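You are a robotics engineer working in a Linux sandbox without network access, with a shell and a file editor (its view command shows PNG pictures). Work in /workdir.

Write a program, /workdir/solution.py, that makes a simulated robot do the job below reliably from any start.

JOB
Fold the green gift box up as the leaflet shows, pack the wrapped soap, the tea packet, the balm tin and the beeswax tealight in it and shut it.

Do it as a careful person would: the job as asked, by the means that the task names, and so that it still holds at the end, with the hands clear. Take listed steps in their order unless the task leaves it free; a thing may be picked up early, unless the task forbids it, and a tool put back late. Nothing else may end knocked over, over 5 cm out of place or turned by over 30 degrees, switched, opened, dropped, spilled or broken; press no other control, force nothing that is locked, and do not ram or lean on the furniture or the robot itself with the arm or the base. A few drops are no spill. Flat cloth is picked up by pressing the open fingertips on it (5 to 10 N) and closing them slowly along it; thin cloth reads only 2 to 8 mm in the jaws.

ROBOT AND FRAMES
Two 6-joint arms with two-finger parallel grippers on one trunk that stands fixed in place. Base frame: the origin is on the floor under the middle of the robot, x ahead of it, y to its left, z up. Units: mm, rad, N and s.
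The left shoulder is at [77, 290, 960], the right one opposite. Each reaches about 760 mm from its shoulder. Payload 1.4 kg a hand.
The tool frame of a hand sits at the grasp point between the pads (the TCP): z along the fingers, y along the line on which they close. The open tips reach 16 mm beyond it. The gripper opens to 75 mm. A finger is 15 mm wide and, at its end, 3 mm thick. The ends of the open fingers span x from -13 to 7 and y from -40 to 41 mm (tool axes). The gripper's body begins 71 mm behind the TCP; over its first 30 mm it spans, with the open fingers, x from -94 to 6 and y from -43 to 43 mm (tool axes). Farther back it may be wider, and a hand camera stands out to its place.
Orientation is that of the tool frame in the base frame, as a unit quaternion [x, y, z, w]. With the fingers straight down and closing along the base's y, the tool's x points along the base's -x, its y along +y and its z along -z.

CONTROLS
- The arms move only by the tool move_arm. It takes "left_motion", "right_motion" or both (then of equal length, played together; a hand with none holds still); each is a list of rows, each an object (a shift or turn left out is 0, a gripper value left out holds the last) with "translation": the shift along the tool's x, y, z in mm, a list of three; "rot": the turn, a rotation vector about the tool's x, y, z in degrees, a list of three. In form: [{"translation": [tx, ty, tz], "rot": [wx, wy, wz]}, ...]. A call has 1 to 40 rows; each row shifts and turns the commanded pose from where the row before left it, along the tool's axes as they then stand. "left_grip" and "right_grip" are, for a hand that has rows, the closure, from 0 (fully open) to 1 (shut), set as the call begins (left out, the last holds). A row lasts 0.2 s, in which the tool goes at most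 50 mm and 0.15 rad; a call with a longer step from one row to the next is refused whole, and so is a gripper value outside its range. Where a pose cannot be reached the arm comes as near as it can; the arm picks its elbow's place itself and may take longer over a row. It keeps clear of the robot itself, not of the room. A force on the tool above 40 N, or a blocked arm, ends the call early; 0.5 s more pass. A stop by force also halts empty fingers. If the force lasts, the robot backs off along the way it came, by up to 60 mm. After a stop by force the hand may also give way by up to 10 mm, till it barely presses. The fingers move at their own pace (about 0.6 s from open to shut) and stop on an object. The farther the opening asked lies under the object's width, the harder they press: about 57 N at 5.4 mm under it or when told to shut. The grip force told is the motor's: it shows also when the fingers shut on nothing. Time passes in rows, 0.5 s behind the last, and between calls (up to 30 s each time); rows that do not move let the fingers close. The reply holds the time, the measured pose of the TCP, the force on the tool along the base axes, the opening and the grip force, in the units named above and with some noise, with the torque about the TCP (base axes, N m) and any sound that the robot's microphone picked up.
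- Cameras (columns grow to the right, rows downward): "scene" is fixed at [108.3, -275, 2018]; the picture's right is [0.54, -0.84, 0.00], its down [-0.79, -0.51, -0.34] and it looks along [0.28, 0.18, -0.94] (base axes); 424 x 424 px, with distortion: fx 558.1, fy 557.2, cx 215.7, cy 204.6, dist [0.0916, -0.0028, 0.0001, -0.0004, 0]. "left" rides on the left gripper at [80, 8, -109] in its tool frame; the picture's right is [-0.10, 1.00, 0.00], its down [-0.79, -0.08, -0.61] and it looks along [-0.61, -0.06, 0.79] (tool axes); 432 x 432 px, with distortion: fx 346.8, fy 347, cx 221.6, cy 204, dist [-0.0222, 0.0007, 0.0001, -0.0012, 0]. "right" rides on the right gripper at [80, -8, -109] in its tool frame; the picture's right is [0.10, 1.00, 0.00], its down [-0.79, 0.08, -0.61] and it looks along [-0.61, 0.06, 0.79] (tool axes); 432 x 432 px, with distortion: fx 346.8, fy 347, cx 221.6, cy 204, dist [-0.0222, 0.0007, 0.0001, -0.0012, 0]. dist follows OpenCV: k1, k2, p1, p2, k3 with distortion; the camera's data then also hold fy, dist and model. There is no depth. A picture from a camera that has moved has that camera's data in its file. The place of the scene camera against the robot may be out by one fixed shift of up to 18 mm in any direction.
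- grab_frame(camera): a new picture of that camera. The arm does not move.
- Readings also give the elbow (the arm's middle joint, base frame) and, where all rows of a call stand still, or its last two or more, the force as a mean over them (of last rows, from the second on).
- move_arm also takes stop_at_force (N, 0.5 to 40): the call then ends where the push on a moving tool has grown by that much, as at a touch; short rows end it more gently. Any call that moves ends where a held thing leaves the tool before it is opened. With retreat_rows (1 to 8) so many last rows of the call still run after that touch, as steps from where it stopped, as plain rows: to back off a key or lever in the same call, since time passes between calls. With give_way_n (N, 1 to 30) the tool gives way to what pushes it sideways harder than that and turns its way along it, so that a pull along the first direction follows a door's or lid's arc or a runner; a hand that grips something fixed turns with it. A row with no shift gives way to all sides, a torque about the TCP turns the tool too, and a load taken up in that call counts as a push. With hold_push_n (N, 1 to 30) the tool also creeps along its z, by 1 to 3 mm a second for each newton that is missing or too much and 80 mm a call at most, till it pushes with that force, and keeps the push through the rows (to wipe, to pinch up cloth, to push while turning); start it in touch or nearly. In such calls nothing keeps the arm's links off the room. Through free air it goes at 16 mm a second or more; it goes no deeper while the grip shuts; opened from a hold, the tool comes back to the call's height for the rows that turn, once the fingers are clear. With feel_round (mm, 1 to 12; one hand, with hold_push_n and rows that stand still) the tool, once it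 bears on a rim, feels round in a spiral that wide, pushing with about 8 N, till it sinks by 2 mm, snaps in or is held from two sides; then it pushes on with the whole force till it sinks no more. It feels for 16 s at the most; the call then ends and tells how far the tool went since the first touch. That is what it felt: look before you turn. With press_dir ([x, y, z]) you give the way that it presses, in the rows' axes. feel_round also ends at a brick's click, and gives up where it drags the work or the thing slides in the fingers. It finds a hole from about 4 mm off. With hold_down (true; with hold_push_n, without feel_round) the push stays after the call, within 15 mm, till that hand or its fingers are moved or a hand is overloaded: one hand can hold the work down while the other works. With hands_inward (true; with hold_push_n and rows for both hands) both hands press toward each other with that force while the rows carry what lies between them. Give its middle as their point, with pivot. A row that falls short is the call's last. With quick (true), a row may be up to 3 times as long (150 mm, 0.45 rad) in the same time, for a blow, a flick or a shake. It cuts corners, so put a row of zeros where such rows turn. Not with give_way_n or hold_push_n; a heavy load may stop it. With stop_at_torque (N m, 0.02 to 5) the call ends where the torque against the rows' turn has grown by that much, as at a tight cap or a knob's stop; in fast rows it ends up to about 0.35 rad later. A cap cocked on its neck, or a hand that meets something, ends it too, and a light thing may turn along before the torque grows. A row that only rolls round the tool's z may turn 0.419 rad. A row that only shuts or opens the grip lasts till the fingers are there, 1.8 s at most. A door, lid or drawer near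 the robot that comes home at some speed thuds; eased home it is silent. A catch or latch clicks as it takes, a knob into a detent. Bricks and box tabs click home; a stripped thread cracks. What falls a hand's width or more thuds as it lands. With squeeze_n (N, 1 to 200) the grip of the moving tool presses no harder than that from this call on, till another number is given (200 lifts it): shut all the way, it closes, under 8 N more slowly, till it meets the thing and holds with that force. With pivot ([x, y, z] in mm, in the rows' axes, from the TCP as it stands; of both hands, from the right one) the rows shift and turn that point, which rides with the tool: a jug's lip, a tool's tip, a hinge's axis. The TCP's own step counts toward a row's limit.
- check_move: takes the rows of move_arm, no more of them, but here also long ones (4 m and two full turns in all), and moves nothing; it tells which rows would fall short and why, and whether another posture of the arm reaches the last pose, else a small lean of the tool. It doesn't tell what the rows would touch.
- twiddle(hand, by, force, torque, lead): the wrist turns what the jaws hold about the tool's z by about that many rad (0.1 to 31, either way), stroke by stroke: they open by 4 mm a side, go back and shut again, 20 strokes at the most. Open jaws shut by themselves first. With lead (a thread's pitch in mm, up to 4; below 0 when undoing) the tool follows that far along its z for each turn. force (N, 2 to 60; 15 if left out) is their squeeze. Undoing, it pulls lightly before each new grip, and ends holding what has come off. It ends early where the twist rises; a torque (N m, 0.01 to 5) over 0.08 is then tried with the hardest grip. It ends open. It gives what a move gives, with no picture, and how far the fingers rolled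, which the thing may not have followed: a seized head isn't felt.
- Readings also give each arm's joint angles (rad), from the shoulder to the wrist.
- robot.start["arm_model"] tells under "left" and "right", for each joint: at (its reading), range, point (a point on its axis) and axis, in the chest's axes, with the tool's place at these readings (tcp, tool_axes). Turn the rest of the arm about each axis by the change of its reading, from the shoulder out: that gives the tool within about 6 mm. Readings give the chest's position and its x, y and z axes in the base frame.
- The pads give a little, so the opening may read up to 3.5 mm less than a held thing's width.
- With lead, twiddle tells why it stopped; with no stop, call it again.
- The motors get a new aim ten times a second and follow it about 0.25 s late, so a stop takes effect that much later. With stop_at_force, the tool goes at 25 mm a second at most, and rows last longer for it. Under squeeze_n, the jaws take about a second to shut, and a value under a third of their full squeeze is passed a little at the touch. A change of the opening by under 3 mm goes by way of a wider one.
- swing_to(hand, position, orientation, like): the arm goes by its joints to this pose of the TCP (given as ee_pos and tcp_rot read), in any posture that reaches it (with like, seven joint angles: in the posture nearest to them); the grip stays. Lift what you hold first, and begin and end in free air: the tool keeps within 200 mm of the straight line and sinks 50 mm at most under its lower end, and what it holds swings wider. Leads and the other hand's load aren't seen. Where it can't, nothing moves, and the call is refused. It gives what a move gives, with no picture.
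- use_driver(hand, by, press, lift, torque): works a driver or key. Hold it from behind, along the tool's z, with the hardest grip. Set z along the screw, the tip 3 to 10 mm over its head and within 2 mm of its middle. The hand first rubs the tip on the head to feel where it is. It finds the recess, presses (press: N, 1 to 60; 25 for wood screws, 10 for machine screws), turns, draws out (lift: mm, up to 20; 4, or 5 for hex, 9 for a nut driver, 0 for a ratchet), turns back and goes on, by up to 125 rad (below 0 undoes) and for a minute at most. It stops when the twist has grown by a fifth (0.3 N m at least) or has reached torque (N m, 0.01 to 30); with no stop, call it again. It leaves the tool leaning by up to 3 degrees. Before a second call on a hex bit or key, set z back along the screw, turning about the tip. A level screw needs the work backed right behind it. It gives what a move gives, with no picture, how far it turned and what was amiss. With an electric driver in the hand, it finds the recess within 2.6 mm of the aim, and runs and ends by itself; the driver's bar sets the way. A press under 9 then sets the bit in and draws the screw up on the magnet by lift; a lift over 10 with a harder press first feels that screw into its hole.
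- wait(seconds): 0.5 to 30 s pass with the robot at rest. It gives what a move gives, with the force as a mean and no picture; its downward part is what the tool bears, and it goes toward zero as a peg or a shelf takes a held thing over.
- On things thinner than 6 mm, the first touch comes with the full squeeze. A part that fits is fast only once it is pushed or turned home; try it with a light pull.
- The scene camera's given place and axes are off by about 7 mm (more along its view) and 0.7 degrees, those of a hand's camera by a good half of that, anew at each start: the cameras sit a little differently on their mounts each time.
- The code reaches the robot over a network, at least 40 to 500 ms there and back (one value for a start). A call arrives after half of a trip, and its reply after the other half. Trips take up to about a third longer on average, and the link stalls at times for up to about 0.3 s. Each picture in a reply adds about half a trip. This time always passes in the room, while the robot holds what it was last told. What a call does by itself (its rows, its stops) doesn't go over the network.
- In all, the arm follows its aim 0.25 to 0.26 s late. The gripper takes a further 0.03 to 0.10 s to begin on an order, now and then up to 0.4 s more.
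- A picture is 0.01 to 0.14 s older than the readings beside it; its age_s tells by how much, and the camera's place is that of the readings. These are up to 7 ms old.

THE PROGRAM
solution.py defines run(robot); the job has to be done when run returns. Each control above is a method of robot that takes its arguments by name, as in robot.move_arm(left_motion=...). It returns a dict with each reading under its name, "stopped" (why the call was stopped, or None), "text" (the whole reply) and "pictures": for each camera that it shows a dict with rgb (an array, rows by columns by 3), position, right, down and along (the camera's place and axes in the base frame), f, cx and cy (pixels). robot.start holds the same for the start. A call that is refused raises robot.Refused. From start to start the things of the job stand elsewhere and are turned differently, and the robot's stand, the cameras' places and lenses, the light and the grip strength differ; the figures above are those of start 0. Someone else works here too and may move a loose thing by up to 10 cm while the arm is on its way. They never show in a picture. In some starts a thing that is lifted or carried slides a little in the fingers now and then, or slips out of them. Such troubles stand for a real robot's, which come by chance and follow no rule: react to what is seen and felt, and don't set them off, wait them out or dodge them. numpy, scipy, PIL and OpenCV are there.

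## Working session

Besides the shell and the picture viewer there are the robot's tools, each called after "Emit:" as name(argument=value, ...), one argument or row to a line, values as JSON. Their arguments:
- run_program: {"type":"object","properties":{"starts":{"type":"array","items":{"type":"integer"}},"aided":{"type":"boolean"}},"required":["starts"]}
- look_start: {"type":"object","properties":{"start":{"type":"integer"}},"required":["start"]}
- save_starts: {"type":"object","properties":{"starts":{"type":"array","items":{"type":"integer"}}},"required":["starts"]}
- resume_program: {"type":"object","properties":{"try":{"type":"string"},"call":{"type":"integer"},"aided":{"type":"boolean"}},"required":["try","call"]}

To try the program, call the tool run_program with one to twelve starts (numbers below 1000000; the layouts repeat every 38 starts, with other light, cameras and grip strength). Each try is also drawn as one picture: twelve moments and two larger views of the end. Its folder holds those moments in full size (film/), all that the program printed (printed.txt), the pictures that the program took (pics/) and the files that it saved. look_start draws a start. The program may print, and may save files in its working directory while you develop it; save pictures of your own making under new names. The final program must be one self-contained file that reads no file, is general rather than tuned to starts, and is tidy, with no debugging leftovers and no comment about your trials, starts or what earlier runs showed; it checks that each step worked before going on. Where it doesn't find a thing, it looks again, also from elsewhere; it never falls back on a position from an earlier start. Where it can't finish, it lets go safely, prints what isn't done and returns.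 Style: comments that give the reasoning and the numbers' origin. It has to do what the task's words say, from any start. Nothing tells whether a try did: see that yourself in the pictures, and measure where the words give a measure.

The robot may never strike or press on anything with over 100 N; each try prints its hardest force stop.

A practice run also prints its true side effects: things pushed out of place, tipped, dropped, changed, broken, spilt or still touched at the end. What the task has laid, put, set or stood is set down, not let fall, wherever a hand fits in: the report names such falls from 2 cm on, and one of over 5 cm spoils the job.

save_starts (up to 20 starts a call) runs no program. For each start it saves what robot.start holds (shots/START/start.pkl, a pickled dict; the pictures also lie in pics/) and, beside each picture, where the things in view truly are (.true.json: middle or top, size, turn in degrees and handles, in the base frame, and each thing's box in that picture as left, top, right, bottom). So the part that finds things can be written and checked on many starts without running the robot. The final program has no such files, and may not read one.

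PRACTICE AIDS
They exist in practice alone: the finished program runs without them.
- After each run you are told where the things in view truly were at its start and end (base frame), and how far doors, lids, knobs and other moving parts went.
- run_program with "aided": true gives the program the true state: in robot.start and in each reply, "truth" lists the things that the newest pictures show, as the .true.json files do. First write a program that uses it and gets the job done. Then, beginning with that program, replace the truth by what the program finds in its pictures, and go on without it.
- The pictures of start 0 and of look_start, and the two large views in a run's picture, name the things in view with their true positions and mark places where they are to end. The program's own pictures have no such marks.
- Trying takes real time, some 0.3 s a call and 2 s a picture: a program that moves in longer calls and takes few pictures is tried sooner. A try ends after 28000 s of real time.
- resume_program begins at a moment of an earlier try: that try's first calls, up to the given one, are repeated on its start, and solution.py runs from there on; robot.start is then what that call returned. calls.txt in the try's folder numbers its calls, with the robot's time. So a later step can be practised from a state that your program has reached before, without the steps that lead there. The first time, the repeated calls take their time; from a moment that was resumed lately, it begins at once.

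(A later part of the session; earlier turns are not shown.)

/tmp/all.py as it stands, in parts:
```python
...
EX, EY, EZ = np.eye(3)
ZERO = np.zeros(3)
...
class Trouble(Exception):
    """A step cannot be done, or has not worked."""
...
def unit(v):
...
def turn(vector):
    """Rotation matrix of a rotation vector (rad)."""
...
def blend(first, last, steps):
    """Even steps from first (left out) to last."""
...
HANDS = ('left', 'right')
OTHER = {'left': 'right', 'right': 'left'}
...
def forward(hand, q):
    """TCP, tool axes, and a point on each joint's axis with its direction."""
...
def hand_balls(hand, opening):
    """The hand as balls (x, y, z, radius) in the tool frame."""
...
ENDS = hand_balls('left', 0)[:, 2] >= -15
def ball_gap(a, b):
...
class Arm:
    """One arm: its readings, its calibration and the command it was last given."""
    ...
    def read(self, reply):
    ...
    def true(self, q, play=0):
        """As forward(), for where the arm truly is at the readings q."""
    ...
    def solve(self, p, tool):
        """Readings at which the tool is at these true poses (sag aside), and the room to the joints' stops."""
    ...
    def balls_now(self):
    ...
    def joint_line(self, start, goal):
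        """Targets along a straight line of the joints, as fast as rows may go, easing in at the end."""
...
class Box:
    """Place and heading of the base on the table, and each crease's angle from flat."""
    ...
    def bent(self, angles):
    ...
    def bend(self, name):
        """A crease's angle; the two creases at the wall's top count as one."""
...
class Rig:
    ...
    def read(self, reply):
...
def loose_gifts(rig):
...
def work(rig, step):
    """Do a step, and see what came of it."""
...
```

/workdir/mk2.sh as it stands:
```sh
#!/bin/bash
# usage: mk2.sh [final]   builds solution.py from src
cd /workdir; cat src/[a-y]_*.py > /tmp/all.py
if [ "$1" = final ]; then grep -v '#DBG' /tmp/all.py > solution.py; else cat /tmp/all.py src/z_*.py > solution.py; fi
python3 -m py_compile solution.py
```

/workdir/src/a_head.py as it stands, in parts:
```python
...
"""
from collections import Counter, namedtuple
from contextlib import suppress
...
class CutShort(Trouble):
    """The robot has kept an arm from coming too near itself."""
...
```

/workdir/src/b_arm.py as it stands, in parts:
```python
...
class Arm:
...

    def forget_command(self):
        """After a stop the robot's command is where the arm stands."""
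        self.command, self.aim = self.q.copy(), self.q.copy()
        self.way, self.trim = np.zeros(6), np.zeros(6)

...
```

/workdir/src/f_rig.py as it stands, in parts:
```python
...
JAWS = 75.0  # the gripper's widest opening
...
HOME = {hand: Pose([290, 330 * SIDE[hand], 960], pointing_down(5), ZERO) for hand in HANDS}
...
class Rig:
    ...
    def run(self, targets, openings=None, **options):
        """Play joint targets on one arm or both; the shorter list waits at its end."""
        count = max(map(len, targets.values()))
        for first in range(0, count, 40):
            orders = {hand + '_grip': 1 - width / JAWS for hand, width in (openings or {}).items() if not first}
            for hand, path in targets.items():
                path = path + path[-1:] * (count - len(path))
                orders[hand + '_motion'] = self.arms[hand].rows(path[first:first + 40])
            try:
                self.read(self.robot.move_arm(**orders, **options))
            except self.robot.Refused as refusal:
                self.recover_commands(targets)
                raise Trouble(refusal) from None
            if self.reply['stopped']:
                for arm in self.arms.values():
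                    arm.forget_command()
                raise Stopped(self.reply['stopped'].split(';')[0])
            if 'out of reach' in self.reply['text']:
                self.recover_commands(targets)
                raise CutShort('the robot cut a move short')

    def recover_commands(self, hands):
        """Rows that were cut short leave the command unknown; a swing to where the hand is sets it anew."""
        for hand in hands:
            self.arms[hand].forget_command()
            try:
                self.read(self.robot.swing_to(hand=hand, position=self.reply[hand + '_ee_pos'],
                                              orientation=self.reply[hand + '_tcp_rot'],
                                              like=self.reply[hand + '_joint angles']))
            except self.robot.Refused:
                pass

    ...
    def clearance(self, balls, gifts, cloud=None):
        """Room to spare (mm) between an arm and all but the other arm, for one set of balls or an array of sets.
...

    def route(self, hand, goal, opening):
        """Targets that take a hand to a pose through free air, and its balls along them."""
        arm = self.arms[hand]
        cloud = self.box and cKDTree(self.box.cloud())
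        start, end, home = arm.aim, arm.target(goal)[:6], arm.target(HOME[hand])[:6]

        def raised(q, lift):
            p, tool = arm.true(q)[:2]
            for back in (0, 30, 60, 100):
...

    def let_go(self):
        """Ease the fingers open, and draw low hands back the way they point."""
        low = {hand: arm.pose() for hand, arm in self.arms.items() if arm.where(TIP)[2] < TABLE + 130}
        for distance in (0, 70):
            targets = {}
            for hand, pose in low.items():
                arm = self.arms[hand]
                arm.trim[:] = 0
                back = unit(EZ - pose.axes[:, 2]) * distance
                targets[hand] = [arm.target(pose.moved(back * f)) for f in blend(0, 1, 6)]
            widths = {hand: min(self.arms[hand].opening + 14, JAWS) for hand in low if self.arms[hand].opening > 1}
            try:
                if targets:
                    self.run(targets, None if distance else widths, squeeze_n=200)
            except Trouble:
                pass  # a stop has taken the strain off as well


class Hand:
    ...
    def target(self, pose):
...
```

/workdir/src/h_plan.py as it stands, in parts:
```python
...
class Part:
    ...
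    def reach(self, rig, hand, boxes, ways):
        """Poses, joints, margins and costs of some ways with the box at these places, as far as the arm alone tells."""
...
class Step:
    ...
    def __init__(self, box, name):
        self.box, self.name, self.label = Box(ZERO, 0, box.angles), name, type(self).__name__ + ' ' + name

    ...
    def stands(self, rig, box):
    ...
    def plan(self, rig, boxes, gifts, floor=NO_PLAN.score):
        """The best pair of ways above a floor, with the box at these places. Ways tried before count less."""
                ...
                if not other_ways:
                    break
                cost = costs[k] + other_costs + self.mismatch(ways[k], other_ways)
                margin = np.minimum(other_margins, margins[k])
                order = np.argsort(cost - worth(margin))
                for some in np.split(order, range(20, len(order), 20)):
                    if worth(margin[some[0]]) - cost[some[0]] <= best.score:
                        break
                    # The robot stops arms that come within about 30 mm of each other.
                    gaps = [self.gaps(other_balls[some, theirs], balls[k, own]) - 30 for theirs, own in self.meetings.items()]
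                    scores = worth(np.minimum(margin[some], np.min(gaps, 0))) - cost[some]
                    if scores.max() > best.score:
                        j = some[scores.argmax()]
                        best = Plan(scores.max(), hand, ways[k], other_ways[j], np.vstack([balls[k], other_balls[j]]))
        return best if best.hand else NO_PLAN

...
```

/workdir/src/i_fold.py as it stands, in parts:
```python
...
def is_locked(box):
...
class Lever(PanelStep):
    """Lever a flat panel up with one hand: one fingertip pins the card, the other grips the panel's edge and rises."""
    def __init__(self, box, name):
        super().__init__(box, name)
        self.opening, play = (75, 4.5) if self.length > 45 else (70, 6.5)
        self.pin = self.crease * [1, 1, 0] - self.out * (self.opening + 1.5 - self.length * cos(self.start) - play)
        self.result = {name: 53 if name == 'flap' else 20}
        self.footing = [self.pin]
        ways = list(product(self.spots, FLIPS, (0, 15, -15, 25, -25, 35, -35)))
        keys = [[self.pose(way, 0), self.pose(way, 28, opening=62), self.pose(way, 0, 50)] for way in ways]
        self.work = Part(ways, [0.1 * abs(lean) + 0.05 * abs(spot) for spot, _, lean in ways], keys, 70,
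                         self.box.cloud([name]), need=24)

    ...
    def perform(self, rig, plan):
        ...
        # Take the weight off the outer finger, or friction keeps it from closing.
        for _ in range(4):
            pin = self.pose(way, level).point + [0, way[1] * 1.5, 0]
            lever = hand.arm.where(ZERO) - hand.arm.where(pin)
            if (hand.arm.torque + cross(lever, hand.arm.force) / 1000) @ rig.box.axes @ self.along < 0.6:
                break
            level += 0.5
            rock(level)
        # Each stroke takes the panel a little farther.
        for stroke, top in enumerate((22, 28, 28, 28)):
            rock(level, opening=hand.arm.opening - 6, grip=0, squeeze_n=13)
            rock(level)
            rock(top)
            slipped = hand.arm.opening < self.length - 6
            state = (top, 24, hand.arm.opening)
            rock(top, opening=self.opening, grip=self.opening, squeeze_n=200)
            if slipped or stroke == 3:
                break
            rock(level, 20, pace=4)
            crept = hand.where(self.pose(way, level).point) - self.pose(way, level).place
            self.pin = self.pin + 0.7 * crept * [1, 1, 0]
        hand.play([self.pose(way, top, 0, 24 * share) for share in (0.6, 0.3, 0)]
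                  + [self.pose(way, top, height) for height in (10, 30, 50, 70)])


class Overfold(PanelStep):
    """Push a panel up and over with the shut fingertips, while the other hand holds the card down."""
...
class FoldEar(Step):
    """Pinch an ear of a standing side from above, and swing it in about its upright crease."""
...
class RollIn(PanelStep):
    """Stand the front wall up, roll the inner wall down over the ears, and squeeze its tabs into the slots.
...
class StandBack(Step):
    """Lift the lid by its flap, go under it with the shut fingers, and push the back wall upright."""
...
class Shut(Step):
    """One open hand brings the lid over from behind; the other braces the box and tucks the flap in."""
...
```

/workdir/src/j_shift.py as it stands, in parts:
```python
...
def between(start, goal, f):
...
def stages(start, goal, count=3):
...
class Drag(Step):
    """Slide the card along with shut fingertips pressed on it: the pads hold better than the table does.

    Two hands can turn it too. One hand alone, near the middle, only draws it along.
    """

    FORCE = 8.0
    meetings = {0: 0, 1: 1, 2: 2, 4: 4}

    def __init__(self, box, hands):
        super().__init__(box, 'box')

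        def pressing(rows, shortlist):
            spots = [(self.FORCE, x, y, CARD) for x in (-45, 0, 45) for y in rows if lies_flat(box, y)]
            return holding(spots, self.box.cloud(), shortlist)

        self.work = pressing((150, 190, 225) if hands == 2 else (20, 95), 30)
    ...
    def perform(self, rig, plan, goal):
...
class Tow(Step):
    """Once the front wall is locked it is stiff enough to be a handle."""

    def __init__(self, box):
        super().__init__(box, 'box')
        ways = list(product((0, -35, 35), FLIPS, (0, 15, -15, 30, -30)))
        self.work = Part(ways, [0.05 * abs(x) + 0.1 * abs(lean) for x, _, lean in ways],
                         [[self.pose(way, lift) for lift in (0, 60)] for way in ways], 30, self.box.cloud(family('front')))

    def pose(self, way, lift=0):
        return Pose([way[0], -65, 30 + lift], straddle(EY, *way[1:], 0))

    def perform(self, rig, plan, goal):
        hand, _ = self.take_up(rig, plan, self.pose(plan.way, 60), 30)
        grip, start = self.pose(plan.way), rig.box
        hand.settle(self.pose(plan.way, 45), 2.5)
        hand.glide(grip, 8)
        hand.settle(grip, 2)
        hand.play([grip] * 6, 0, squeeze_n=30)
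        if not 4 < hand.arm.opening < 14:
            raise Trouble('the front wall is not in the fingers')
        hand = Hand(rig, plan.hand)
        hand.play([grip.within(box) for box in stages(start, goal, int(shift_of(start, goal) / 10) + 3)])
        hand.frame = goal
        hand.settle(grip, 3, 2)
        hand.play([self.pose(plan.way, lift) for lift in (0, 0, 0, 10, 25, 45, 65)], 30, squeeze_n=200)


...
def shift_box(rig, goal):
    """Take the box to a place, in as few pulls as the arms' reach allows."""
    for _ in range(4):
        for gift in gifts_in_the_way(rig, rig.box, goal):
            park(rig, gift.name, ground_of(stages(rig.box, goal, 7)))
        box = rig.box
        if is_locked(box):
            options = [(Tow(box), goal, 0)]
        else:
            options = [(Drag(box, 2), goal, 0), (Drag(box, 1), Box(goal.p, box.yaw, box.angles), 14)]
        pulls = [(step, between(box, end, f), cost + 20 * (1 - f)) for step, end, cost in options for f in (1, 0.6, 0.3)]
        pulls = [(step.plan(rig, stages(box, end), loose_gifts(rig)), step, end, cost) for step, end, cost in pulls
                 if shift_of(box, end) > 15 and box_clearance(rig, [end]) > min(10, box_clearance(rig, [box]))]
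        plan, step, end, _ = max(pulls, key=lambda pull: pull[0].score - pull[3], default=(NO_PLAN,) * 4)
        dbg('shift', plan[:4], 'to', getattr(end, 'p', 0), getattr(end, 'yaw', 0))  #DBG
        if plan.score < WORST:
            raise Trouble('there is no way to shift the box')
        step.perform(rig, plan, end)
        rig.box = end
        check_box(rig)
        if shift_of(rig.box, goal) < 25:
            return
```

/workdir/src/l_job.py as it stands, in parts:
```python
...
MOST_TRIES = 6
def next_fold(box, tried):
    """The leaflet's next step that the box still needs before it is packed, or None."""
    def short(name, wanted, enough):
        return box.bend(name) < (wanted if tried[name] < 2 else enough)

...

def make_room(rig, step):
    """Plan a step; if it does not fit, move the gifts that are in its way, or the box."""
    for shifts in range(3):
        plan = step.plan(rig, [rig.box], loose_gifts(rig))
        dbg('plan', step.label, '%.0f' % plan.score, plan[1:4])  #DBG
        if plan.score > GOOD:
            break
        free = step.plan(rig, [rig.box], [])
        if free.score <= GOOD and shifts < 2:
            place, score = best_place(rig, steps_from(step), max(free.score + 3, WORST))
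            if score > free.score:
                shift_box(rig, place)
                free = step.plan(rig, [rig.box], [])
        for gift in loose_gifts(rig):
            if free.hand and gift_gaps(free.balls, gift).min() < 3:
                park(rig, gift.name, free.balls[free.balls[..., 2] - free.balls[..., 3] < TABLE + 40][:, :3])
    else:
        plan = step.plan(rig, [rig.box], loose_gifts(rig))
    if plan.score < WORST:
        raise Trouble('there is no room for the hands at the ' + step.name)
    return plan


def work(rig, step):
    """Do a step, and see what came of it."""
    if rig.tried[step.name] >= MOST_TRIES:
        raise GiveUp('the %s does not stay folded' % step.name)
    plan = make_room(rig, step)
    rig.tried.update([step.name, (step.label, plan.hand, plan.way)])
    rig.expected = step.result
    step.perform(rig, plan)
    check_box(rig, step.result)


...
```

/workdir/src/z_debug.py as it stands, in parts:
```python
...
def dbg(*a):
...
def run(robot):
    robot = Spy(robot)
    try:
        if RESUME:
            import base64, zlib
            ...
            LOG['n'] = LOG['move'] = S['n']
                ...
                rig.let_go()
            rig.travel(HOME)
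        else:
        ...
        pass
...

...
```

```bash
cd /workdir; cat > /tmp/col/e.py <<'E'
exec(open('/tmp/lib.py').read())
S=pickle.load(open('/tmp/col/S.pkl','rb'))
names=['palm']*4+['motor']*4+['cam']+['stalk']*4+(['fing']*6+['flare']*7+['rail']*4)*2+['wrist']*3+['fore']*7
def balls(h,q,op):
    p,t,pts,_=forward(h,q);return Arm.balls(type('A',(),dict(hand=h)),p,t,pts,op),pts
def clear(b):
    centres=b[:,:3]
    beyond = np.stack([centres[..., 0] - 160, np.abs(centres[..., 1]) - 420, centres[..., 2] - 860], -1)
    posts = np.linalg.norm([centres[..., 0] - 65, np.abs(centres[..., 1]) - 300, np.maximum(centres[..., 2] - 1000, 0)], axis=0) - 60
    return np.minimum(np.linalg.norm(np.maximum(beyond, 0), axis=-1),posts)-12-b[:,3]
g=[];n=0
for s in S:
    if s['kind']=='body':
        h=s['who'][0];q=s['Q'][HANDS.index(h)][s['k']];b,pts=balls(h,q,s['op']);c=clear(b);g.append(c.min())
        up=np.c_[np.linspace(pts[1],pts[2],8),[0]*8];G=cdist(b[:47,:3],up[:,:3]).min(1)-b[:47,3]
        if c.min()>0 and n<40: n+=1;print(h,s['body'],'%.0f'%c.min(),names[c.argmin()],b[c.argmin(),:3].round(),'upper %.0f'%G.min(),names[G.argmin()],q, 'fore %.0f'%ball_gap(b[8:9],b[50:]))
print(len(g),np.percentile(g,[0,10,25,50,75,90,100]).round(),(np.array(g)>0).sum())
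g=[min(clear(balls(h,s['Q'][i][k],s['op'])[0]).min() for k in (20,30,39) for i,h in enumerate(HANDS)) for s in S if s['kind']=='free' and s['body']]
print('free',np.percentile(g,[0,1,5,10,25,50,90,100]).round())
E
python3 /tmp/col/e.py
```

```text
left True 77 fing [ 90. 102. 954.] upper 154 rail [ 1.77 -0.25  2.13  1.17  2.19  1.49] fore 148
right True 62 rail [ 38. -92. 952.] upper 108 cam [ 1.78 -0.03  2.23  1.23  2.29 -0.4 ] fore 66
right True 1 fing [ 167. -200.  877.] upper 78 cam [ 1.25 -0.01  2.34  1.17  1.66 -0.44] fore 100
left True 1 fing [ 88. 375. 888.] upper 60 cam [-1.31  0.18  2.29  1.27  1.41  0.37] fore 84
right True 40 flare [ 66. -40. 926.] upper 178 cam [ 1.74  0.03  2.24  0.78  2.47 -0.92] fore 69
right True 1 fing [ 77. -34. 878.] upper 216 rail [ 1.67  0.17  2.    0.96  1.56 -1.57] fore 125
left True 11 fing [ 64. 396. 888.] upper 63 cam [-1.69  0.16  2.25  1.26  1.35  0.31] fore 83
right True 45 fing [130.  86. 922.] upper 212 cam [1.72 0.33 1.83 0.63 2.39 0.06] fore 117
left True 64 fing [134. -29. 941.] upper 231 rail [ 1.52 -0.04  2.03  0.85  2.14  1.64] fore 147
right True 98 rail [  47.  116. 1035.] upper 185 cam [ 1.73  0.41  1.43  1.41  2.03 -0.72] fore 76
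right True 34 fing [ 154. -123.  911.] upper 120 cam [ 1.75 -0.11  2.38  0.88  2.4  -0.56] fore 78
right True 2 fing [157. -26. 879.] upper 177 rail [ 1.71  0.33  2.04  1.11  2.05 -0.99] fore 94
left True 48 flare [ 47.  46. 934.] upper 189 rail [ 1.71  0.26  1.95  1.18  2.23 -1.  ] fore 80
right True 99 fing [ 63.  13. 976.] upper 199 cam [1.51 0.28 1.47 1.43 1.69 0.99] fore 107
594 [-46. -28. -20. -14. -10.  -6.  99.] 14
free [-77. -53. -26. -18.  -3.  19.  59.  60.]
```

```bash
cd /workdir; python3 - <<'E'
import re
def sub(f,a,b):
    s=open('src/'+f).read(); assert s.count(a)==1,(f,a,s.count(a)); open('src/'+f,'w').write(s.replace(a,b))
sub('a_head.py','from collections import','import re\nfrom collections import')
sub('f_rig.py','''        count = max(map(len, targets.values()))
        for first in range(0, count, 40):
            orders = {hand + '_grip': 1 - width / JAWS for hand, width in (openings or {}).items() if not first}
''','''        count, first, cuts = max(map(len, targets.values())), 0, 0
        while first < count:
            orders = {hand + '_grip': 1 - width / JAWS for hand, width in (openings or {}).items() if not first}
''')
sub('f_rig.py','''            if 'out of reach' in self.reply['text']:
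                self.recover_commands(targets)
                raise CutShort('the robot cut a move short')
''','''            # With the arms within some 70 mm of each other, the robot now and then ends a call
            # at a row that it passes when asked again. A real obstacle stops it every time.
            cut = re.search(r'out of reach.*?row (\\d+)', self.reply['text'])
            first += int(cut[1]) - 1 if cut else 40
            if cut:
                self.recover_commands(targets)
                cuts += 1
                if cuts > 4:
                    raise CutShort('the robot cut a move short')
''')
sub('f_rig.py','''            self.arms[hand].forget_command()
            try:''','''            self.arms[hand].forget_command(self.arms[hand].trim)
            try:''')
sub('b_arm.py','''    def forget_command(self):
        """After a stop the robot's command is where the arm stands."""
        self.command, self.aim = self.q.copy(), self.q.copy()
        self.way, self.trim = np.zeros(6), np.zeros(6)''','''    def forget_command(self, trim=0):
        """After a stop the robot's command is where the arm stands."""
        self.command, self.aim = self.q.copy(), self.q.copy()
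        self.way, self.trim = np.zeros(6), np.zeros(6) + trim''')
sub('h_plan.py',"type(self).__name__ + ' ' + name","(type(self).__name__, name)")
sub('h_plan.py',"# The robot stops arms that come within about 30 mm of each other.","# The robot may stop arms that come within 30 mm of each other.")
sub('i_fold.py','''        # Each stroke takes the panel a little farther.
        for stroke, top in enumerate((22, 28, 28, 28)):''','''        # Each stroke takes the panel a little farther; after two a fingertip fits under it.
        tops = (22, 28, 28, 28) if self.name == 'flap' else (22, 28)
        for stroke, top in enumerate(tops, 1):''')
sub('i_fold.py',"if slipped or stroke == 3:","if slipped or stroke == len(tops):")
sub('i_fold.py',"{name: 53 if name == 'flap' else 20}","{name: 53 if name == 'flap' else 17}")
sub('j_shift.py','''    FORCE = 8.0
''','''    FORCE = 8.0
    OVERSHOOT = 1.22  # the card creeps under the pads, and follows about four fifths of the way
''')
sub('j_shift.py','''handle."""

''','''handle."""

    OVERSHOOT = 1.0

''')
sub('j_shift.py',"pulls = [(step.plan(rig, stages(box, end), loose_gifts(rig)), step, end, cost) for step, end, cost in pulls\n",
 "pulls = [(step.plan(rig, stages(box, between(box, end, step.OVERSHOOT)), loose_gifts(rig)), step, end, cost)\n                 for step, end, cost in pulls\n")
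sub('j_shift.py',"step.perform(rig, plan, end)","step.perform(rig, plan, between(box, end, step.OVERSHOOT))")
s=open('src/l_job.py').read()
a=s.index('    def short(name');b=s.index('def make_room')
s=s[:a]+'''    def tries(name):
        return tried['Overfold', name] + tried['FoldEar', name] + tried['Lever', name] * (name == 'flap')

    def short(name, wanted, enough):
        return box.bend(name) < (wanted if tries(name) < 2 else enough)

    def farther(name, angle):
        return angle + 4 * min(tries(name), 2)

    def stand(name, angle):
        """A flat panel is first levered open, so that a fingertip can get under it."""
        if box.bend(name) < 9 and tried['Lever', name] < 3 + tries(name):
            return Lever(box, name)
        return Overfold(box, name, farther(name, angle))

    if not is_locked(box):
        for mark in '+-':
            # A side cannot go past the upright once its ears are in.
            if max(box.angles['front ear' + mark], box.angles['back ear' + mark]) < 35 and short('side' + mark, 84, 74):
                return stand('side' + mark, 154)
        for ear in ('front ear+', 'front ear-'):
            if short(ear, 75, 60):
                return FoldEar(box, ear, farther(ear, 150))
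    for ear in ('back ear+', 'back ear-'):
        if box.angles['back'] < 25 and short(ear, 85, 76):
            return FoldEar(box, ear, farther(ear, 165))
    if not is_locked(box):
        if box.angles['front'] < 25 and short('top', 70, 55):
            return stand('top', 155)
        return Overfold(box, 'front', farther('front', 90)) if box.angles['front'] < 35 else RollIn(box)
    if box.angles['back'] < 25:
        for wing in ('wing+', 'wing-'):
            if short(wing, 84, 78):
                return stand(wing, 158)
        if short('flap', 45, 25):
            return Lever(box, 'flap')
    return StandBack(box) if box.angles['back'] < 33 else None


def steps_from(step):
    """A step and those that should follow it."""
    steps, box, tried = [step], step.box, Counter()
    while not isinstance(steps[-1], Shut) and len(steps) < 24:
        box = box.bent(steps[-1].result)
        tried[steps[-1].label] = 2
        steps.append(next_fold(box, tried) or Shut(box))
    return steps


'''+s[b:]
s=s.replace("rig.tried[step.name] >= MOST_TRIES","rig.tried[step.label] >= MOST_TRIES").replace("rig.tried.update([step.name, (","rig.tried.update([step.label, (").replace("dbg('plan', step.label,","dbg('plan', *step.label,")
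open('src/l_job.py','w').write(s)
E
python3 res2.py 99; ./mk2.sh; cat /tmp/dry.py; time python3 /tmp/dry.py 055 | cut -c1-130 | tail -70
```

```text
# dry run with a perfect robot and perfect sight.  usage: dry.py run[:call] | start N (get_bearings only)
import os;os.environ['OMP_NUM_THREADS']='1'
import sys,glob,pickle,time,json
os.chdir('/tmp')
exec(compile(open('/workdir/solution.py').read(),'solution.py','exec'))
arg=sys.argv[1]
d=pickle.load(open('/workdir/shots/19/start.pkl','rb'));d.update(truth=[],stopped=None,text='');RIG=[];PICS=d['pictures'];HELD={}
class Fake:
    start=d
    class Refused(Exception): pass
    def move_arm(s,**k):
        rig=RIG[0]
        for h in HANDS:
            if h+'_grip' in k:
                fr=sys._getframe(1);w=0
                while fr:
                    n=fr.f_code.co_qualname
                    if k.get('squeeze_n',200)<50 or k[h+'_grip']==1 and 'squeeze_n' in k: w=max(w,fr.f_locals['width']-1 if n=='carry_gift' else {'FoldEar.perform':2,'Tow.perform':8,'Lever.perform':30}.get(n,0))
                    fr=fr.f_back
                d[h+'_opening']=max(75*(1-k[h+'_grip']),w)
            if h+'_motion' in k:
                p,R=forward(h,rig.arms[h].aim)[:2];d[h+'_ee_pos']=p.tolist();d[h+'_tcp_rot']=Rotation.from_matrix(R).as_quat().tolist()
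                assert 0<len(k[h+'_motion'])<=40
                for r in k[h+'_motion']: assert np.linalg.norm(r['translation'])<=50 and np.linalg.norm(r['rot'])*DEG<=0.15
        LOG['rows']=LOG.get('rows',0)+max(len(k.get(h+'_motion',[])) for h in HANDS)
        return d
    def grab_frame(s,camera):
        a=RIG[0].arms[camera];c=RIG[0].cameras[camera];ax=a.read_axes@c.given[1];LOG['pics']=LOG.get('pics',0)+1
        return dict(text='',pictures={camera:dict(PICS[camera],position=a.read_p+a.read_axes@c.given[0],right=ax[:,0],down=ax[:,1],along=ax[:,2])})
    def swing_to(s,**k): return d
i0=Rig.__init__;r0=dbg_restore
def init(s,r): i0(s,r);RIG.append(s)
Rig.__init__=init
def dbg_restore(robot,S): RIG.append(r0(robot,S));return RIG[0]
def dbg_dump(): open('/tmp/lines.txt','w').write('\n'.join(LOG['lines']))
if arg!='start':
    import base64,zlib
    run_,_,call=arg.partition(':');St=pickle.load(open(glob.glob(f'/workdir/runs/{run_}*/log.pkl')[0],'rb'))['states'];S=St[int(call) if call else min(St)]
    RESUME=base64.b64encode(zlib.compress(pickle.dumps(S)));MAX_STEPS=int(sys.argv[2]) if len(sys.argv)>2 else 99
    def measure_box(views,guess,unsure): return guess,np.zeros(20),0.9
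    def confirm_box(rig,hand): rig.snap(hand)
    def dbg_box(*a): pass
    def note_gift(rig,name,views,middle=None,reach=0): return rig.gifts[name]
    def settle_together(*a): pass
    e0=Overfold.raise_edge
    Overfold.raise_edge=lambda *a:e0(*a) or True
    MOST_TRIES=3;rest_angle=lambda a:0.62*(a-13)
else:
    def search_box(*a): return Box([396,-121],9),80000
    f0=fit_boxes
    def fit_boxes(g,reaches,*a,**k): f0(g,reaches[:1],*a,**k);[setattr(x,'errors',np.zeros(18)) for x in RIG[0].arms.values()];return [(g[0][0],None,.9)]
    def seek_gift(*a): pass
run(Fake());print('rows',LOG.get('rows'),'pics',LOG.get('pics'))
39 plan Lever side+ -17 ('right', (35, 1, 15), None)
39 best place [ 370. -150.] -15 4 value 21 of 119 112
39 shift ((14.0), 'left', ((-45, 150, 3.0), 0), ((45, -30, 3.0), 55)) to [ 370. -150.  730.] -15.000000000000002
48 plan Lever side+ 4 ('right', (0, -1, 0), None)
60 plan Overfold side+ 3 ('right', (0, -1, 30, -10), ((-45, 0, 3.0), 183))
75 plan Lever side- 3 ('right', (0, 1, -25), None)
87 plan Overfold side- -40 (None, None, None)
87 best place [ 430. -200.] 15 6 value 41 of 137 39
87 shift ((14.0), 'left', ((0, 225, 3.0), 49), ((-45, -95, 3.0), 1)) to [ 430. -200.  730.] 14.999999999999998
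97 plan Overfold side- 6 ('left', (0, -1, 30, -20), ((45, 0, 3.0), 34))
Trouble: the hands are in each other's way
Trouble: the hands are in each other's way
Trouble: the hands are in each other's way
Trouble: the hands are in each other's way
Trouble: the hands are in each other's way
Trouble: the hands are in each other's way
Trouble: the hands are in each other's way
Trouble: the hands are in each other's way
Trouble: the hands are in each other's way
Trouble: the hands are in each other's way
Trouble: the hands are in each other's way
Trouble: the hands are in each other's way
Trouble: the hands are in each other's way
Not done the hands are in each other's way
110 end  cpu 67Traceback (most recent call last):
  File "/tmp/dry.py", line 53, in <module>
    run(Fake());print('rows',LOG.get('rows'),'pics',LOG.get('pics'))
    ~~~^^^^^^^^
  File "solution.py", line 2818, in run
  File "solution.py", line 1253, in travel
  File "solution.py", line 1252, in travel
Trouble: the hands are in each other's way

real	1m8.603s
user	1m7.582s
sys	0m0.226s
```

```bash
cd /workdir; grep -n -A12 "plan Overfold side- 6" /tmp/lines.txt | cut -c1-120; grep travel /tmp/lines.txt | sed -n 1,14p
```

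```text
32:97 plan Overfold side- 6 ('left', (0, -1, 30, -20), ((45, 0, 3.0), 34))
33-103   push 65 [-2.5 -0.2 -1.2] | 
34-104   push 100 [-2.4 -1.   0.8] | 
35-105   push 130 [-2.5 -0.8  0.7] | 
36-106   push 154 [-1.8 -0.9  1. ] | 
37-108   travel None gap 3 wanted 35
38-108   travel left gap 17 wanted 35
39-108   travel right gap 25 wanted 35
40-108   travel None gap -5 wanted 35
41-108   travel left gap 1 wanted 35
42-108   travel right gap 17 wanted 35
43-110   travel None gap 13 wanted 35
44-110   travel left gap -4 wanted 35
60   travel None gap 14 wanted 35
108   travel None gap 3 wanted 35
108   travel left gap 17 wanted 35
108   travel right gap 25 wanted 35
108   travel None gap -5 wanted 35
108   travel left gap 1 wanted 35
108   travel right gap 17 wanted 35
110   travel None gap 13 wanted 35
110   travel left gap -4 wanted 35
110   travel right gap 8 wanted 35
110   travel None gap -8 wanted 35
110   travel left gap 10 wanted 35
110   travel right gap 14 wanted 35
110   travel None gap 13 wanted 35
```

```bash
cd /workdir; python3 - <<'E'
s=open('src/f_rig.py').read()
a=s.index('    def route(');b=s.index('    def let_go')
s=s[:a]+'''    def route(self, hand, goal, opening, other=None):
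        """Targets that take a hand to a pose through free air, and its balls along them.

        If the other arm's balls are given, the way leads round those too.
        """
        arm = self.arms[hand]
        cloud = self.box and cKDTree(self.box.cloud())
        start, end, home = arm.aim, arm.target(goal)[:6], arm.target(HOME[hand])[:6]

        def raised(q, lift, drawn_in=0):
            p, tool = arm.true(q)[:2]
            for back in drawn_in + np.array([0, 30, 60, 100, -50]):
                above, slack = arm.solve(p + EZ * lift + unit((arm.origin - p) * [1, 1, 0]) * back, tool)[:2]
                if slack > 0.08:
                    return above
            return q

        def balls_at(q):
            p, tool, points, _ = arm.true(q)
            return np.vstack([arm.balls(p, tool, points, opening), np.c_[p + arm.load @ tool.T, [2] * len(arm.load)]])

        detours = [(30,), (70,), (140,), (220,), (50, 100), (110, 180)]
        best = (-np.inf,)
        for stops in ([], *([raised(start, *detour), raised(end, *detour)] for detour in detours),
                      [raised(start, 90), home, raised(end, 90)], [home]):
            corners = [start, *stops, end]
            path = [target for a, b in zip(corners, corners[1:]) for target in arm.joint_line(a, b)]
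            joints = [start] + [target[:6] for target in path]
            balls = np.array([balls_at(start)] + [balls_at(q) for a, b in zip(joints, joints[1:]) for q in blend(a, b, 2)])
            gaps = self.clearance(balls, self.gifts.values(), cloud)
            if other is not None:
                gaps = np.minimum(gaps, [ball_gap(own, other) - 17 for own in balls])
            wanted = min(gaps[0], gaps[-1], 18) - 2
            if gaps.min() > best[0] + 2:
                best = gaps.min(), path, balls[::2]
            if gaps.min() >= wanted:
                break
        if best[0] < min(gaps[0], gaps[-1] * (other is None), 0) - 6:
            raise Trouble('no free way for the %s hand' % hand)
        return best[1:]

    def travel(self, goals, openings=None, detour=True):
        """Take one hand or both to poses: at once if they keep clear of each other, else in turn."""
        openings = openings or {}
        widths = {hand: max(arm.opening, openings.get(hand, 0)) for hand, arm in self.arms.items()}
        now = {hand: arm.balls_now() for hand, arm in self.arms.items()}
        paths, balls = {}, {hand: [now[hand]] for hand in HANDS}

        def go(first):
            for hand in goals:
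                self.arms[hand].trim[:] = 0
            self.run({hand: [np.r_[self.arms[hand].aim, np.zeros(6)]] * waits(hand, first) + path
                      for hand, path in paths.items()}, openings)

        def waits(hand, first):
            return len(paths[first]) if first and hand != first else 0

        for hand, goal in goals.items():
            paths[hand], balls[hand] = self.route(hand, goal, widths[hand])
        wanted = max(15, min(35, *(ball_gap(balls['left'][k], balls['right'][k]) - 3 for k in (0, -1))))
        for first in (None, *goals):
            moments = range(sum(map(len, paths.values())) + 1)
            if all(ball_gap(*(balls[hand][np.clip(k - waits(hand, first), 0, len(balls[hand]) - 1)] for hand in HANDS))
                   >= wanted for k in moments):
                return go(first)
        for first in goals:
            try:
                paths[first], there = self.route(first, goals[first], widths[first], now[OTHER[first]])
                for second in goals.keys() - {first}:
                    paths[second] = self.route(second, goals[second], widths[second], there[-1])[0]
            except Trouble:
                continue
            return go(first)
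        dbg('  travel by way of home', detour)  #DBG
        if not detour:
            raise Trouble("the hands are in each other's way")
        self.travel(HOME, detour=False)
        self.travel(goals, openings, detour=False)

'''+s[b:]
open('src/f_rig.py','w').write(s)
E
sed -i 's/            rig.travel(HOME)$/            rig.travel(HOME)/' src/z_debug.py; ./mk2.sh;  time python3 /tmp/dry.py 055 | cut -c1-130 | tail -70; grep travel /tmp/lines.txt
```

```text
39 plan Lever side+ -17 ('right', (35, 1, 15), None)
39 best place [ 370. -150.] -15 4 value 21 of 119 112
39 shift ((14.0), 'left', ((-45, 150, 3.0), 0), ((45, -30, 3.0), 55)) to [ 370. -150.  730.] -15.000000000000002
48 plan Lever side+ 4 ('right', (0, -1, 0), None)
60 plan Overfold side+ 3 ('right', (0, -1, 30, -10), ((-45, 0, 3.0), 183))
75 plan Lever side- 3 ('right', (0, 1, -25), None)
87 plan Overfold side- -40 (None, None, None)
87 best place [ 430. -200.] 15 6 value 41 of 137 39
87 shift ((14.0), 'left', ((0, 225, 3.0), 49), ((-45, -95, 3.0), 1)) to [ 430. -200.  730.] 14.999999999999998
97 plan Overfold side- 6 ('left', (0, -1, 30, -20), ((45, 0, 3.0), 34))
111 plan FoldEar front ear+ 5 ('right', (1, 12, 25), ((0, 170, 3.0), 49))
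125 plan FoldEar front ear- 8 ('right', (-1, 0, -30), ((0, 220, 3.0), 11))
139 plan FoldEar back ear+ -0 ('right', (1, 0, -30), ((0, 220, 3.0), 53))
154 plan FoldEar back ear- 7 ('right', (-1, -12, -30), ((0, 220, 3.0), 49))
169 plan Lever top -30 ('right', (0, -1, 25), None)
169 best place [ 370. -100.] -15 -22 value -27 of 139 7
169 carry tealight 15 left 0 [483.  185.5] -> [512. 337.] 0
181 shift ((14.0), 'left', ((-45, 150, 3.0), 0), ((0, -95, 3.0), 1)) to [ 370. -100.  730.] -15.000000000000002
191 plan Lever top -22 ('right', (0, -1, 25), None)
191 plan Lever top -22 ('right', (0, -1, 25), None)
203 plan Overfold top 11 ('right', (0, -1, 15, -10), ((0, 140, 3.0), 59))
217 plan Overfold front 6 ('right', (0, -1, 15, -10), ((0, 20, 3.0), 62))
232 plan RollIn front 9 ('right', (-1, 25), ((0, 110, 3.0), 54))
252 plan Lever wing+ -40 (None, None, None)
252 best place [ 460. -200.] 30 4 value 35 of 146 129
252 shift ((15.0), 'right', (0, 1, 0), None) to [ 460. -200.  730.] 30.0
261 plan Lever wing+ 4 ('left', (-15, 1, -15), None)
273 plan Overfold wing+ -2 ('left', (-15, 1, 0, 6), ((-32, 225, 3.0), 64))
289 plan Lever wing- 3 ('left', (0, -1, 15), None)
301 plan Overfold wing- 1 ('right', (-15, -1, -15, -3), ((32, 195, 3.0), 282))
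315 plan Lever flap 4 ('right', (0, 1, -15), None)
327 plan StandBack back -16 ('left', (-1, 15), ((-20, -20, 3.0), 78))
327 best place [ 430. -150.] 15 -4 value 3 of 180 78
327 shift ((15.0), 'right', (0, 1, 0), None) to [ 430. -150.  730.] 15.0
336 carry soap 15 left 0 [304.5 228.5] -> [267. 267.] 0
348 plan StandBack back -4 ('left', (1, 0), ((-20, -20, 3.0), 78))
363 pack tea packet -7
363 carry tea packet -7 left 0 [358.5 338.5] -> [ 388.2 -133.2] 15
375 pack soap 3
375 carry soap 3 right 0 [267. 267.] -> [ 405.5 -178.3] 15
388 pack balm tin -2
388 carry balm tin -2 left 0 [432.5 414.5] -> [ 455.4 -117.3] 15
400 pack tealight 4
400 carry tealight 4 left 0 [512. 337.] -> [ 477.7 -162.1] 15
412 plan Shut lid -0 ('left', (-1, -30), (1, 0))
done
433 end  cpu 133
rows 3169 pics 84
real	2m16.854s
user	2m13.341s
sys	0m0.437s
```

```bash
cd /workdir; cat > /tmp/t1.py <<'E'
exec(open('/tmp/lib.py').read())
b=Box(ZERO,0,{'side+':88,'side-':88,'front ear+':85,'front ear-':85,'back ear+':90,'back ear-':90})
s=Lever(b,'top');print(s.pin,s.work.margins,s.work.ways)
cl=cKDTree(b.cloud(['top']))
for way in s.work.ways[:2]+s.work.ways[7:9]:
  for pose in (s.pose(way,0),s.pose(way,28,opening=62)):
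    B=hand_balls('left',70);c=B[:,:3]@pose.axes.T+pose.p;d,i=cl.query(c);g=d-B[:,3]-2;g[ENDS]=99;k=g.argmin();print(way,'%.0f'%g[k],k,c[k],cl.data[i[k]])
E
python3 /tmp/t1.py; grep -h "edge" runs/056*/lines.txt | head; grep -l "top" runs/0[345]*/printed.txt | tr '\n' ' '; ls dev keep
```

```text
[   0.  -102.3    0. ] [ -6.52 -13.35  -7.76 -16.36  -3.39 -16.53  -8.7   -6.98  -7.76 -13.61  -3.39 -16.36  -8.7  -16.53] [(0, 1, 0), (0, 1, 15), (0, 1, -15), (0, 1, 25), (0, 1, -25), (0, 1, 35), (0, 1, -35), (0, -1, 0), (0, -1, 15), (0, -1, -15), (0, -1, 25), (0, -1, -25), (0, -1, 35), (0, -1, -35)]
(0, 1, 0) 17 40 [-57.33 -98.63  57.  ] [-51.37 -69.51  50.75]
(0, 1, 0) -7 39 [-46.   -73.7   37.62] [-43.71 -70.13  35.01]
(0, 1, 15) 14 42 [-91.6  -96.3   55.07] [-88.14 -66.3   51.37]
(0, 1, 15) -13 46 [-91.36 -60.87  56.43] [-88.14 -63.75  51.37]
(0, -1, 0) 17 23 [ 57.33 -98.63  57.  ] [ 51.37 -69.51  50.75]
(0, -1, 0) -7 22 [ 46.   -73.7   37.62] [ 43.86 -70.13  39.41]
(0, -1, 15) 20 21 [  29.52 -100.97   46.11] [ 28.   -71.53  41.76]
(0, -1, 15) -8 22 [ 37.87 -68.2   47.96] [ 40.84 -70.42  47.44]
68   edge 4.2 lifted [-0.9 10.2] False | side+ 0
74   edge 1.6 lifted [-6.4 10.4] False | side+ 0
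80   edge 5.5 lifted [-1.   9.7] False | side+ 0
96   edge 2.9 lifted [ 5.1 10.2] False | side+ 0
102   edge 4.9 lifted [8.5 9. ] False | side+ 0
108   edge 4.9 lifted [37.5  7.6] False | side+ 10
179   edge -4.5 lifted [45.5 15.5] True | side- 19
runs/030_start19/printed.txt runs/031_start19/printed.txt runs/032_start19/printed.txt runs/033_start19/printed.txt runs/034_start19/printed.txt runs/035_start19/printed.txt runs/036_start19/printed.txt runs/037_start19/printed.txt runs/038_start19/printed.txt runs/039_start19/printed.txt runs/040_start19/printed.txt runs/041_start19/printed.txt runs/042_start19/printed.txt runs/043_start19/printed.txt runs/044_start19/printed.txt runs/045_start19/printed.txt runs/046_start19/printed.txt runs/047_start19/printed.txt runs/048_start19/printed.txt runs/049_start19/printed.txt runs/050_start19/printed.txt runs/051_start19/printed.txt runs/052_start19/printed.txt runs/053_start19/printed.txt runs/056_start19/printed.txt dev:
bot0.py
bot1.py
br.py
cal0.py
cam.py
col.py
e1.py
e10.py
e11.py
e12.py
e13.py
e14.py
e15.py
e16.py
e17.py
e2.py
e3.py
e4.py
e5.py
e6.py
e7.py
e8.py
e9.py
f1.py
f2.py
f3.py
fakex.py
fit0.py
kin.py
model.py
off.py
plan.py
res.py
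rig.py
s1.py
skills.py

keep:
dev_0530
```

```bash
cd /workdir; grep -n -i -E "top" dev/skills.py dev/plan.py | cut -c1-200 | head -30; ls keep/dev_0530; for r in 035 036 037 038 039 040; do echo == $r; grep -i -E "top|edge|lift" runs/${r}_start19/printed.txt | head -8 | cut -c1-170; done
```

```text
dev/skills.py:2:LEN={'side':49.6,'wing':42,'flap':41.5,'top':55.3,'fron':50.5}
dev/skills.py:3:def bend(B,name): return B.ang[name]+(B.ang['inner'] if name=='top' else 0)
dev/skills.py:8:def spots(name): return {'side':(0,-35,35),'wing':(0,-15,15),'flap':(0,-35,35),'top':(0,),'fron':(0,)}[name[:4]]
dev/skills.py:10:    def __init__(s,b,name,hands=HANDS,top=28):
dev/skills.py:11:        s.b,s.name,s.top=b,name,top;s.L=LEN[name[:4]];c,s.u,_=b.box.crease(name);s.k=np.cross(s.u,EZ)
dev/skills.py:14:        for e,s.sg,s.lean in opts: s.H=c+s.k*e;s.H[2]=TABLE;table.append([s.W(0),s.W(top,o=62),s.W(0,50)])
dev/skills.py:25:        print('  %d %s in %.0f/%.0f out %.0f/%.0f tilt %.1f op %.1f M %.2f'%(b.n,tag,f[0]@s.u,f[0][2],f[1]@s.u,f[1][2],np.arcsin(s.sg*R[2,1])/D,A.op,s.M),b.angs(*(('front','top','inne
dev/skills.py:38:        for i,top in enumerate((s.top-6,s.top,s.top,s.top)):
dev/skills.py:39:            s.tilt(t0,13,1,o=A.op-6,N=24);s.tilt(t0);s.r('squeezed');s.tilt(top);s.r('tilted');ok=A.op>s.L-6
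dev/skills.py:40:            s.o=A.op;s.tilt(top,200,g,o=s.op)
dev/skills.py:57:    elif name=='top': P=[(15,0,0),(15,0,25),(18,0,95),(20,0,140)]
dev/skills.py:63:YIELD={'side':170,'wing':150,'flap':200,'top':220,'fron':230}
dev/skills.py:66:    kin=('front','top','inner') if name in('top','front') else (name,)
dev/skills.py:85:        top=55 if name=='top' else 40
dev/skills.py:89:            b.play(h,[up(th) for th in np.arange(0,top+1,4.)]+[up(top)]);v=where()-[x-L-1,0];say('lift');ok=abs(np.linalg.norm(v)-L)<6
dev/skills.py:90:            b.play(h,[W(tip(top,1.5)+[x-L-1,0],o,tan(top)*V*f-rad(top)*H*f*f) for f in(.6,.3,0)]+[W(tip(top,1.5)+[dx,0],o) for dx in(10,22)]+b.line(h,*W([L+12,3],o),10,W(tip(top,1.5)+
dev/skills.py:165:    h,o,t,R=pair(b,work,50,hold_points(B,'roll'),B.cloud(['front','top','inner']),B.cloud());A=b.arm[h]
dev/skills.py:167:        p,R=A.pose();f=[p+R@[0,k*o[0]*A.op/2,16]-c for k in(1,-1)];print('  %d %s O %.0f/%.0f I %.0f/%.0f op %.1f'%(b.n,tag,f[0]@u,f[0][2],f[1]@u,f[1][2],A.op),b.angs('front','top','
dev/skills.py:198:    def bent(f,top=128):
dev/skills.py:199:        back=G['back']+(88-G['back'])*f;lid=G['lid']+(18-G['lid'])*min(1,3*f);return {'back':back,'lid':lid,'flap':min(G['flap'],top-back-lid)}
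dev/skills.py:201:        sg,lean,top,e=o;R,t=B.bent(bent(f,top)).frame('flap');T=R@tool_R([np.sin(lean*D),-np.cos(lean*D),0],[sg,0,0])
dev/skills.py:203:    fs=[0,.3,.65,1];work=[(abs(lean)*.05-(top-120)*.3+abs(e)*.05,[W(0,o,50)]+[W(f,o) for f in fs]+[W(.55,o,50)],o) for sg in(1,-1) for lean in(0,15,-15,30,-30,45,-45) for top in(120,
dev/skills.py:212:    b.grab('scene');say('top',1)
bot0.py
bot1.py
br.py
cal0.py
cam.py
col.py
e1.py
e10.py
e11.py
e12.py
e13.py
e14.py
e15.py
e16.py
e17.py
e2.py
e3.py
e4.py
e5.py
e6.py
e7.py
e8.py
e9.py
f1.py
f2.py
f3.py
fakex.py
fit0.py
kin.py
model.py
off.py
plan.py
res.py
rig.py
skills.py
== 035
304 box [ 404. -165.] 9.0 0 front 89 top 85 inner 94 side+ 89 fear+ 90 bear+ 85 side- 90 fear- 90 bear- 77
  315 edge tip [45.4  1.8] wing+ 0.3 [404.0, -164.0, 731.0]
  316 lift tip [32.3 14.5] wing+ 6.7 [405.0, -162.0, 731.0]
  321 edge tip [49.3  1.5] wing+ 0.4 [405.0, -162.0, 731.0]
  322 lift tip [27.6  9.3] wing+ 4.6 [407.0, -159.0, 731.0]
  327 edge tip [52.4  2.3] wing+ 0.8 [407.0, -159.0, 731.0]
  328 lift tip [ 8.1 14. ] wing+ 0.1 [407.0, -159.0, 731.0]
348 box [ 409. -155.] 18.0 0 front 89 top 85 inner 94 side+ 89 fear+ 90 bear+ 85 side- 90 fear- 90 bear- 77
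== 036
304 box [ 404. -165.] 9.0 0 front 89 top 85 inner 94 side+ 89 fear+ 90 bear+ 85 side- 90 fear- 90 bear- 77
  315 edge tip [40.9  2.2] wing+ 0.3 [404.0, -165.0, 732.0]
  316 lift tip [36.1 23.2] wing+ 5.0 [404.0, -164.0, 739.0]
329 STOPPED stopped in row 2 (left hand): the arm was blocked (hand on something outside); the commanded pose is now the measured one
332 box [ 390. -169.] 10.0 0 front 89 top 85 inner 94 side+ 89 fear+ 90 bear+ 85 wing+ 27 side- 90 fear- 90 bear- 77
357 box [ 365. -185.] 26.0 0 front 89 top 85 inner 94 side+ 89 fear+ 90 bear+ 85 wing+ 25 side- 90 fear- 90 bear- 77
== 037
304 box [ 404. -165.] 9.0 0 front 89 top 85 inner 94 side+ 89 fear+ 90 bear+ 85 side- 90 fear- 90 bear- 77
  315 edge tip [47.4  1.8] wing+ 0.3 [404.0, -164.0, 732.0]
  316 lift tip [-7.6  5.1] wing+ 0.6 [404.0, -164.0, 732.0]
  321 edge tip [47.8  1.9] wing+ 0.6 [404.0, -164.0, 732.0]
  322 lift tip [38.5  5.4] wing+ 5.1 [404.0, -164.0, 732.0]
  327 edge tip [39.3  2.6] wing+ 1.0 [404.0, -164.0, 732.0]
  328 lift tip [-11.8   5.6] wing+ 0.0 [404.0, -164.0, 732.0]
346 box [ 404. -164.] 9.0 0 front 89 top 85 inner 94 side+ 89 fear+ 90 bear+ 85 side- 90 fear- 90 bear- 77
== 038
304 box [ 404. -165.] 9.0 0 front 89 top 85 inner 94 side+ 89 fear+ 90 bear+ 85 side- 90 fear- 90 bear- 77
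40 -30 -9 6.5 edge 49/1.9 t-7 F8 a0 | lift 38/4.8 t-9 F4 a6 | wait 38/6.0 t-9 F4 a8 |
40 -15 -9 6.5 edge 40/2.5 t-8 F7 a1 | lift 6/6.7 t-14 F3 a0 | wait 3/5.8 t-15 F-1 a0 |
0 -30 -3 6.5 edge 52/1.6 t-1 F9 a0 | lift 38/2.8 t-4 F4 a2 | wait 37/2.7 t-4 F5 a3 |
0 -30 4 6.5 edge 45/0.4 t4 F8 a1 | lift 34/10.0 t2 F2 a0 | wait 9/9.3 t-2 F3 a0 |
0 -15 -3 6.5 edge 48/1.6 t-2 F3 a0 | lift 39/3.4 t-4 F6 a3 | wait 40/3.9 t-4 F5 a4 |
0 -15 -10 6.5 edge 40/1.4 t-6 F-2 a1 | lift 10/15.0 t-12 F4 a1 | wait 10/16.5 t-12 F3 a1 |
40 -30 -9 6.5 edge 49/1.7 t-7 F6 a1 | lift 38/4.1 t-9 F4 a6 | wait 38/5.1 t-9 F5 a6 |
== 039
304 box [ 404. -165.] 9.0 0 front 89 top 85 inner 94 side+ 89 fear+ 90 bear+ 85 side- 90 fear- 90 bear- 77
323 box [ 406. -164.] 9.0 0 front 89 top 85 inner 94 side+ 89 fear+ 90 bear+ 85 wing+ 12 side- 90 fear- 90 bear- 77
346 box [ 406. -165.] 9.0 0 front 89 top 85 inner 94 side+ 89 fear+ 90 bear+ 85 wing+ 95 side- 90 fear- 90 bear- 77
353 box [ 385. -147.] -4.0 0 front 89 top 85 inner 94 side+ 89 fear+ 90 bear+ 85 wing+ 94 side- 90 fear- 90 bear- 77
372 box [ 382. -147.] -3.0 0 front 89 top 85 inner 94 side+ 89 fear+ 90 bear+ 85 wing+ 94 side- 90 fear- 90 bear- 77 wing- 16
388 STOPPED stopped in row 2 (left hand): the arm was blocked (hand on something outside); the commanded pose is now the measured one
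397 box [ 423. -154.] -8.0 0 front 89 top 85 inner 94 side+ 89 fear+ 90 bear+ 85 wing+ 94 side- 90 fear- 90 bear- 77 wing- 20
423 box [ 424. -154.] -8.0 0 front 89 top 85 inner 94 side+ 89 fear+ 90 bear+ 85 wing+ 94 side- 90 fear- 90 bear- 77 wing- 94
== 040
423 box [ 381. -148.] -2.0 0 front 89 top 85 inner 94 side+ 89 fear+ 90 bear+ 85 wing+ 96 side- 90 fear- 90 bear- 77
448 box [ 373. -147.] -1.0 0 front 89 top 85 inner 94 side+ 89 fear+ 90 bear+ 85 wing+ 96 side- 90 fear- 90 bear- 77 wing- 29
473 box [ 372. -147.] -1.0 0 front 89 top 85 inner 94 side+ 89 fear+ 90 bear+ 85 wing+ 96 side- 90 fear- 90 bear- 77 wing- 15
499 box [ 372. -147.] -1.0 0 front 89 top 85 inner 94 side+ 89 fear+ 90 bear+ 85 wing+ 96 side- 90 fear- 90 bear- 77 wing- 13
```

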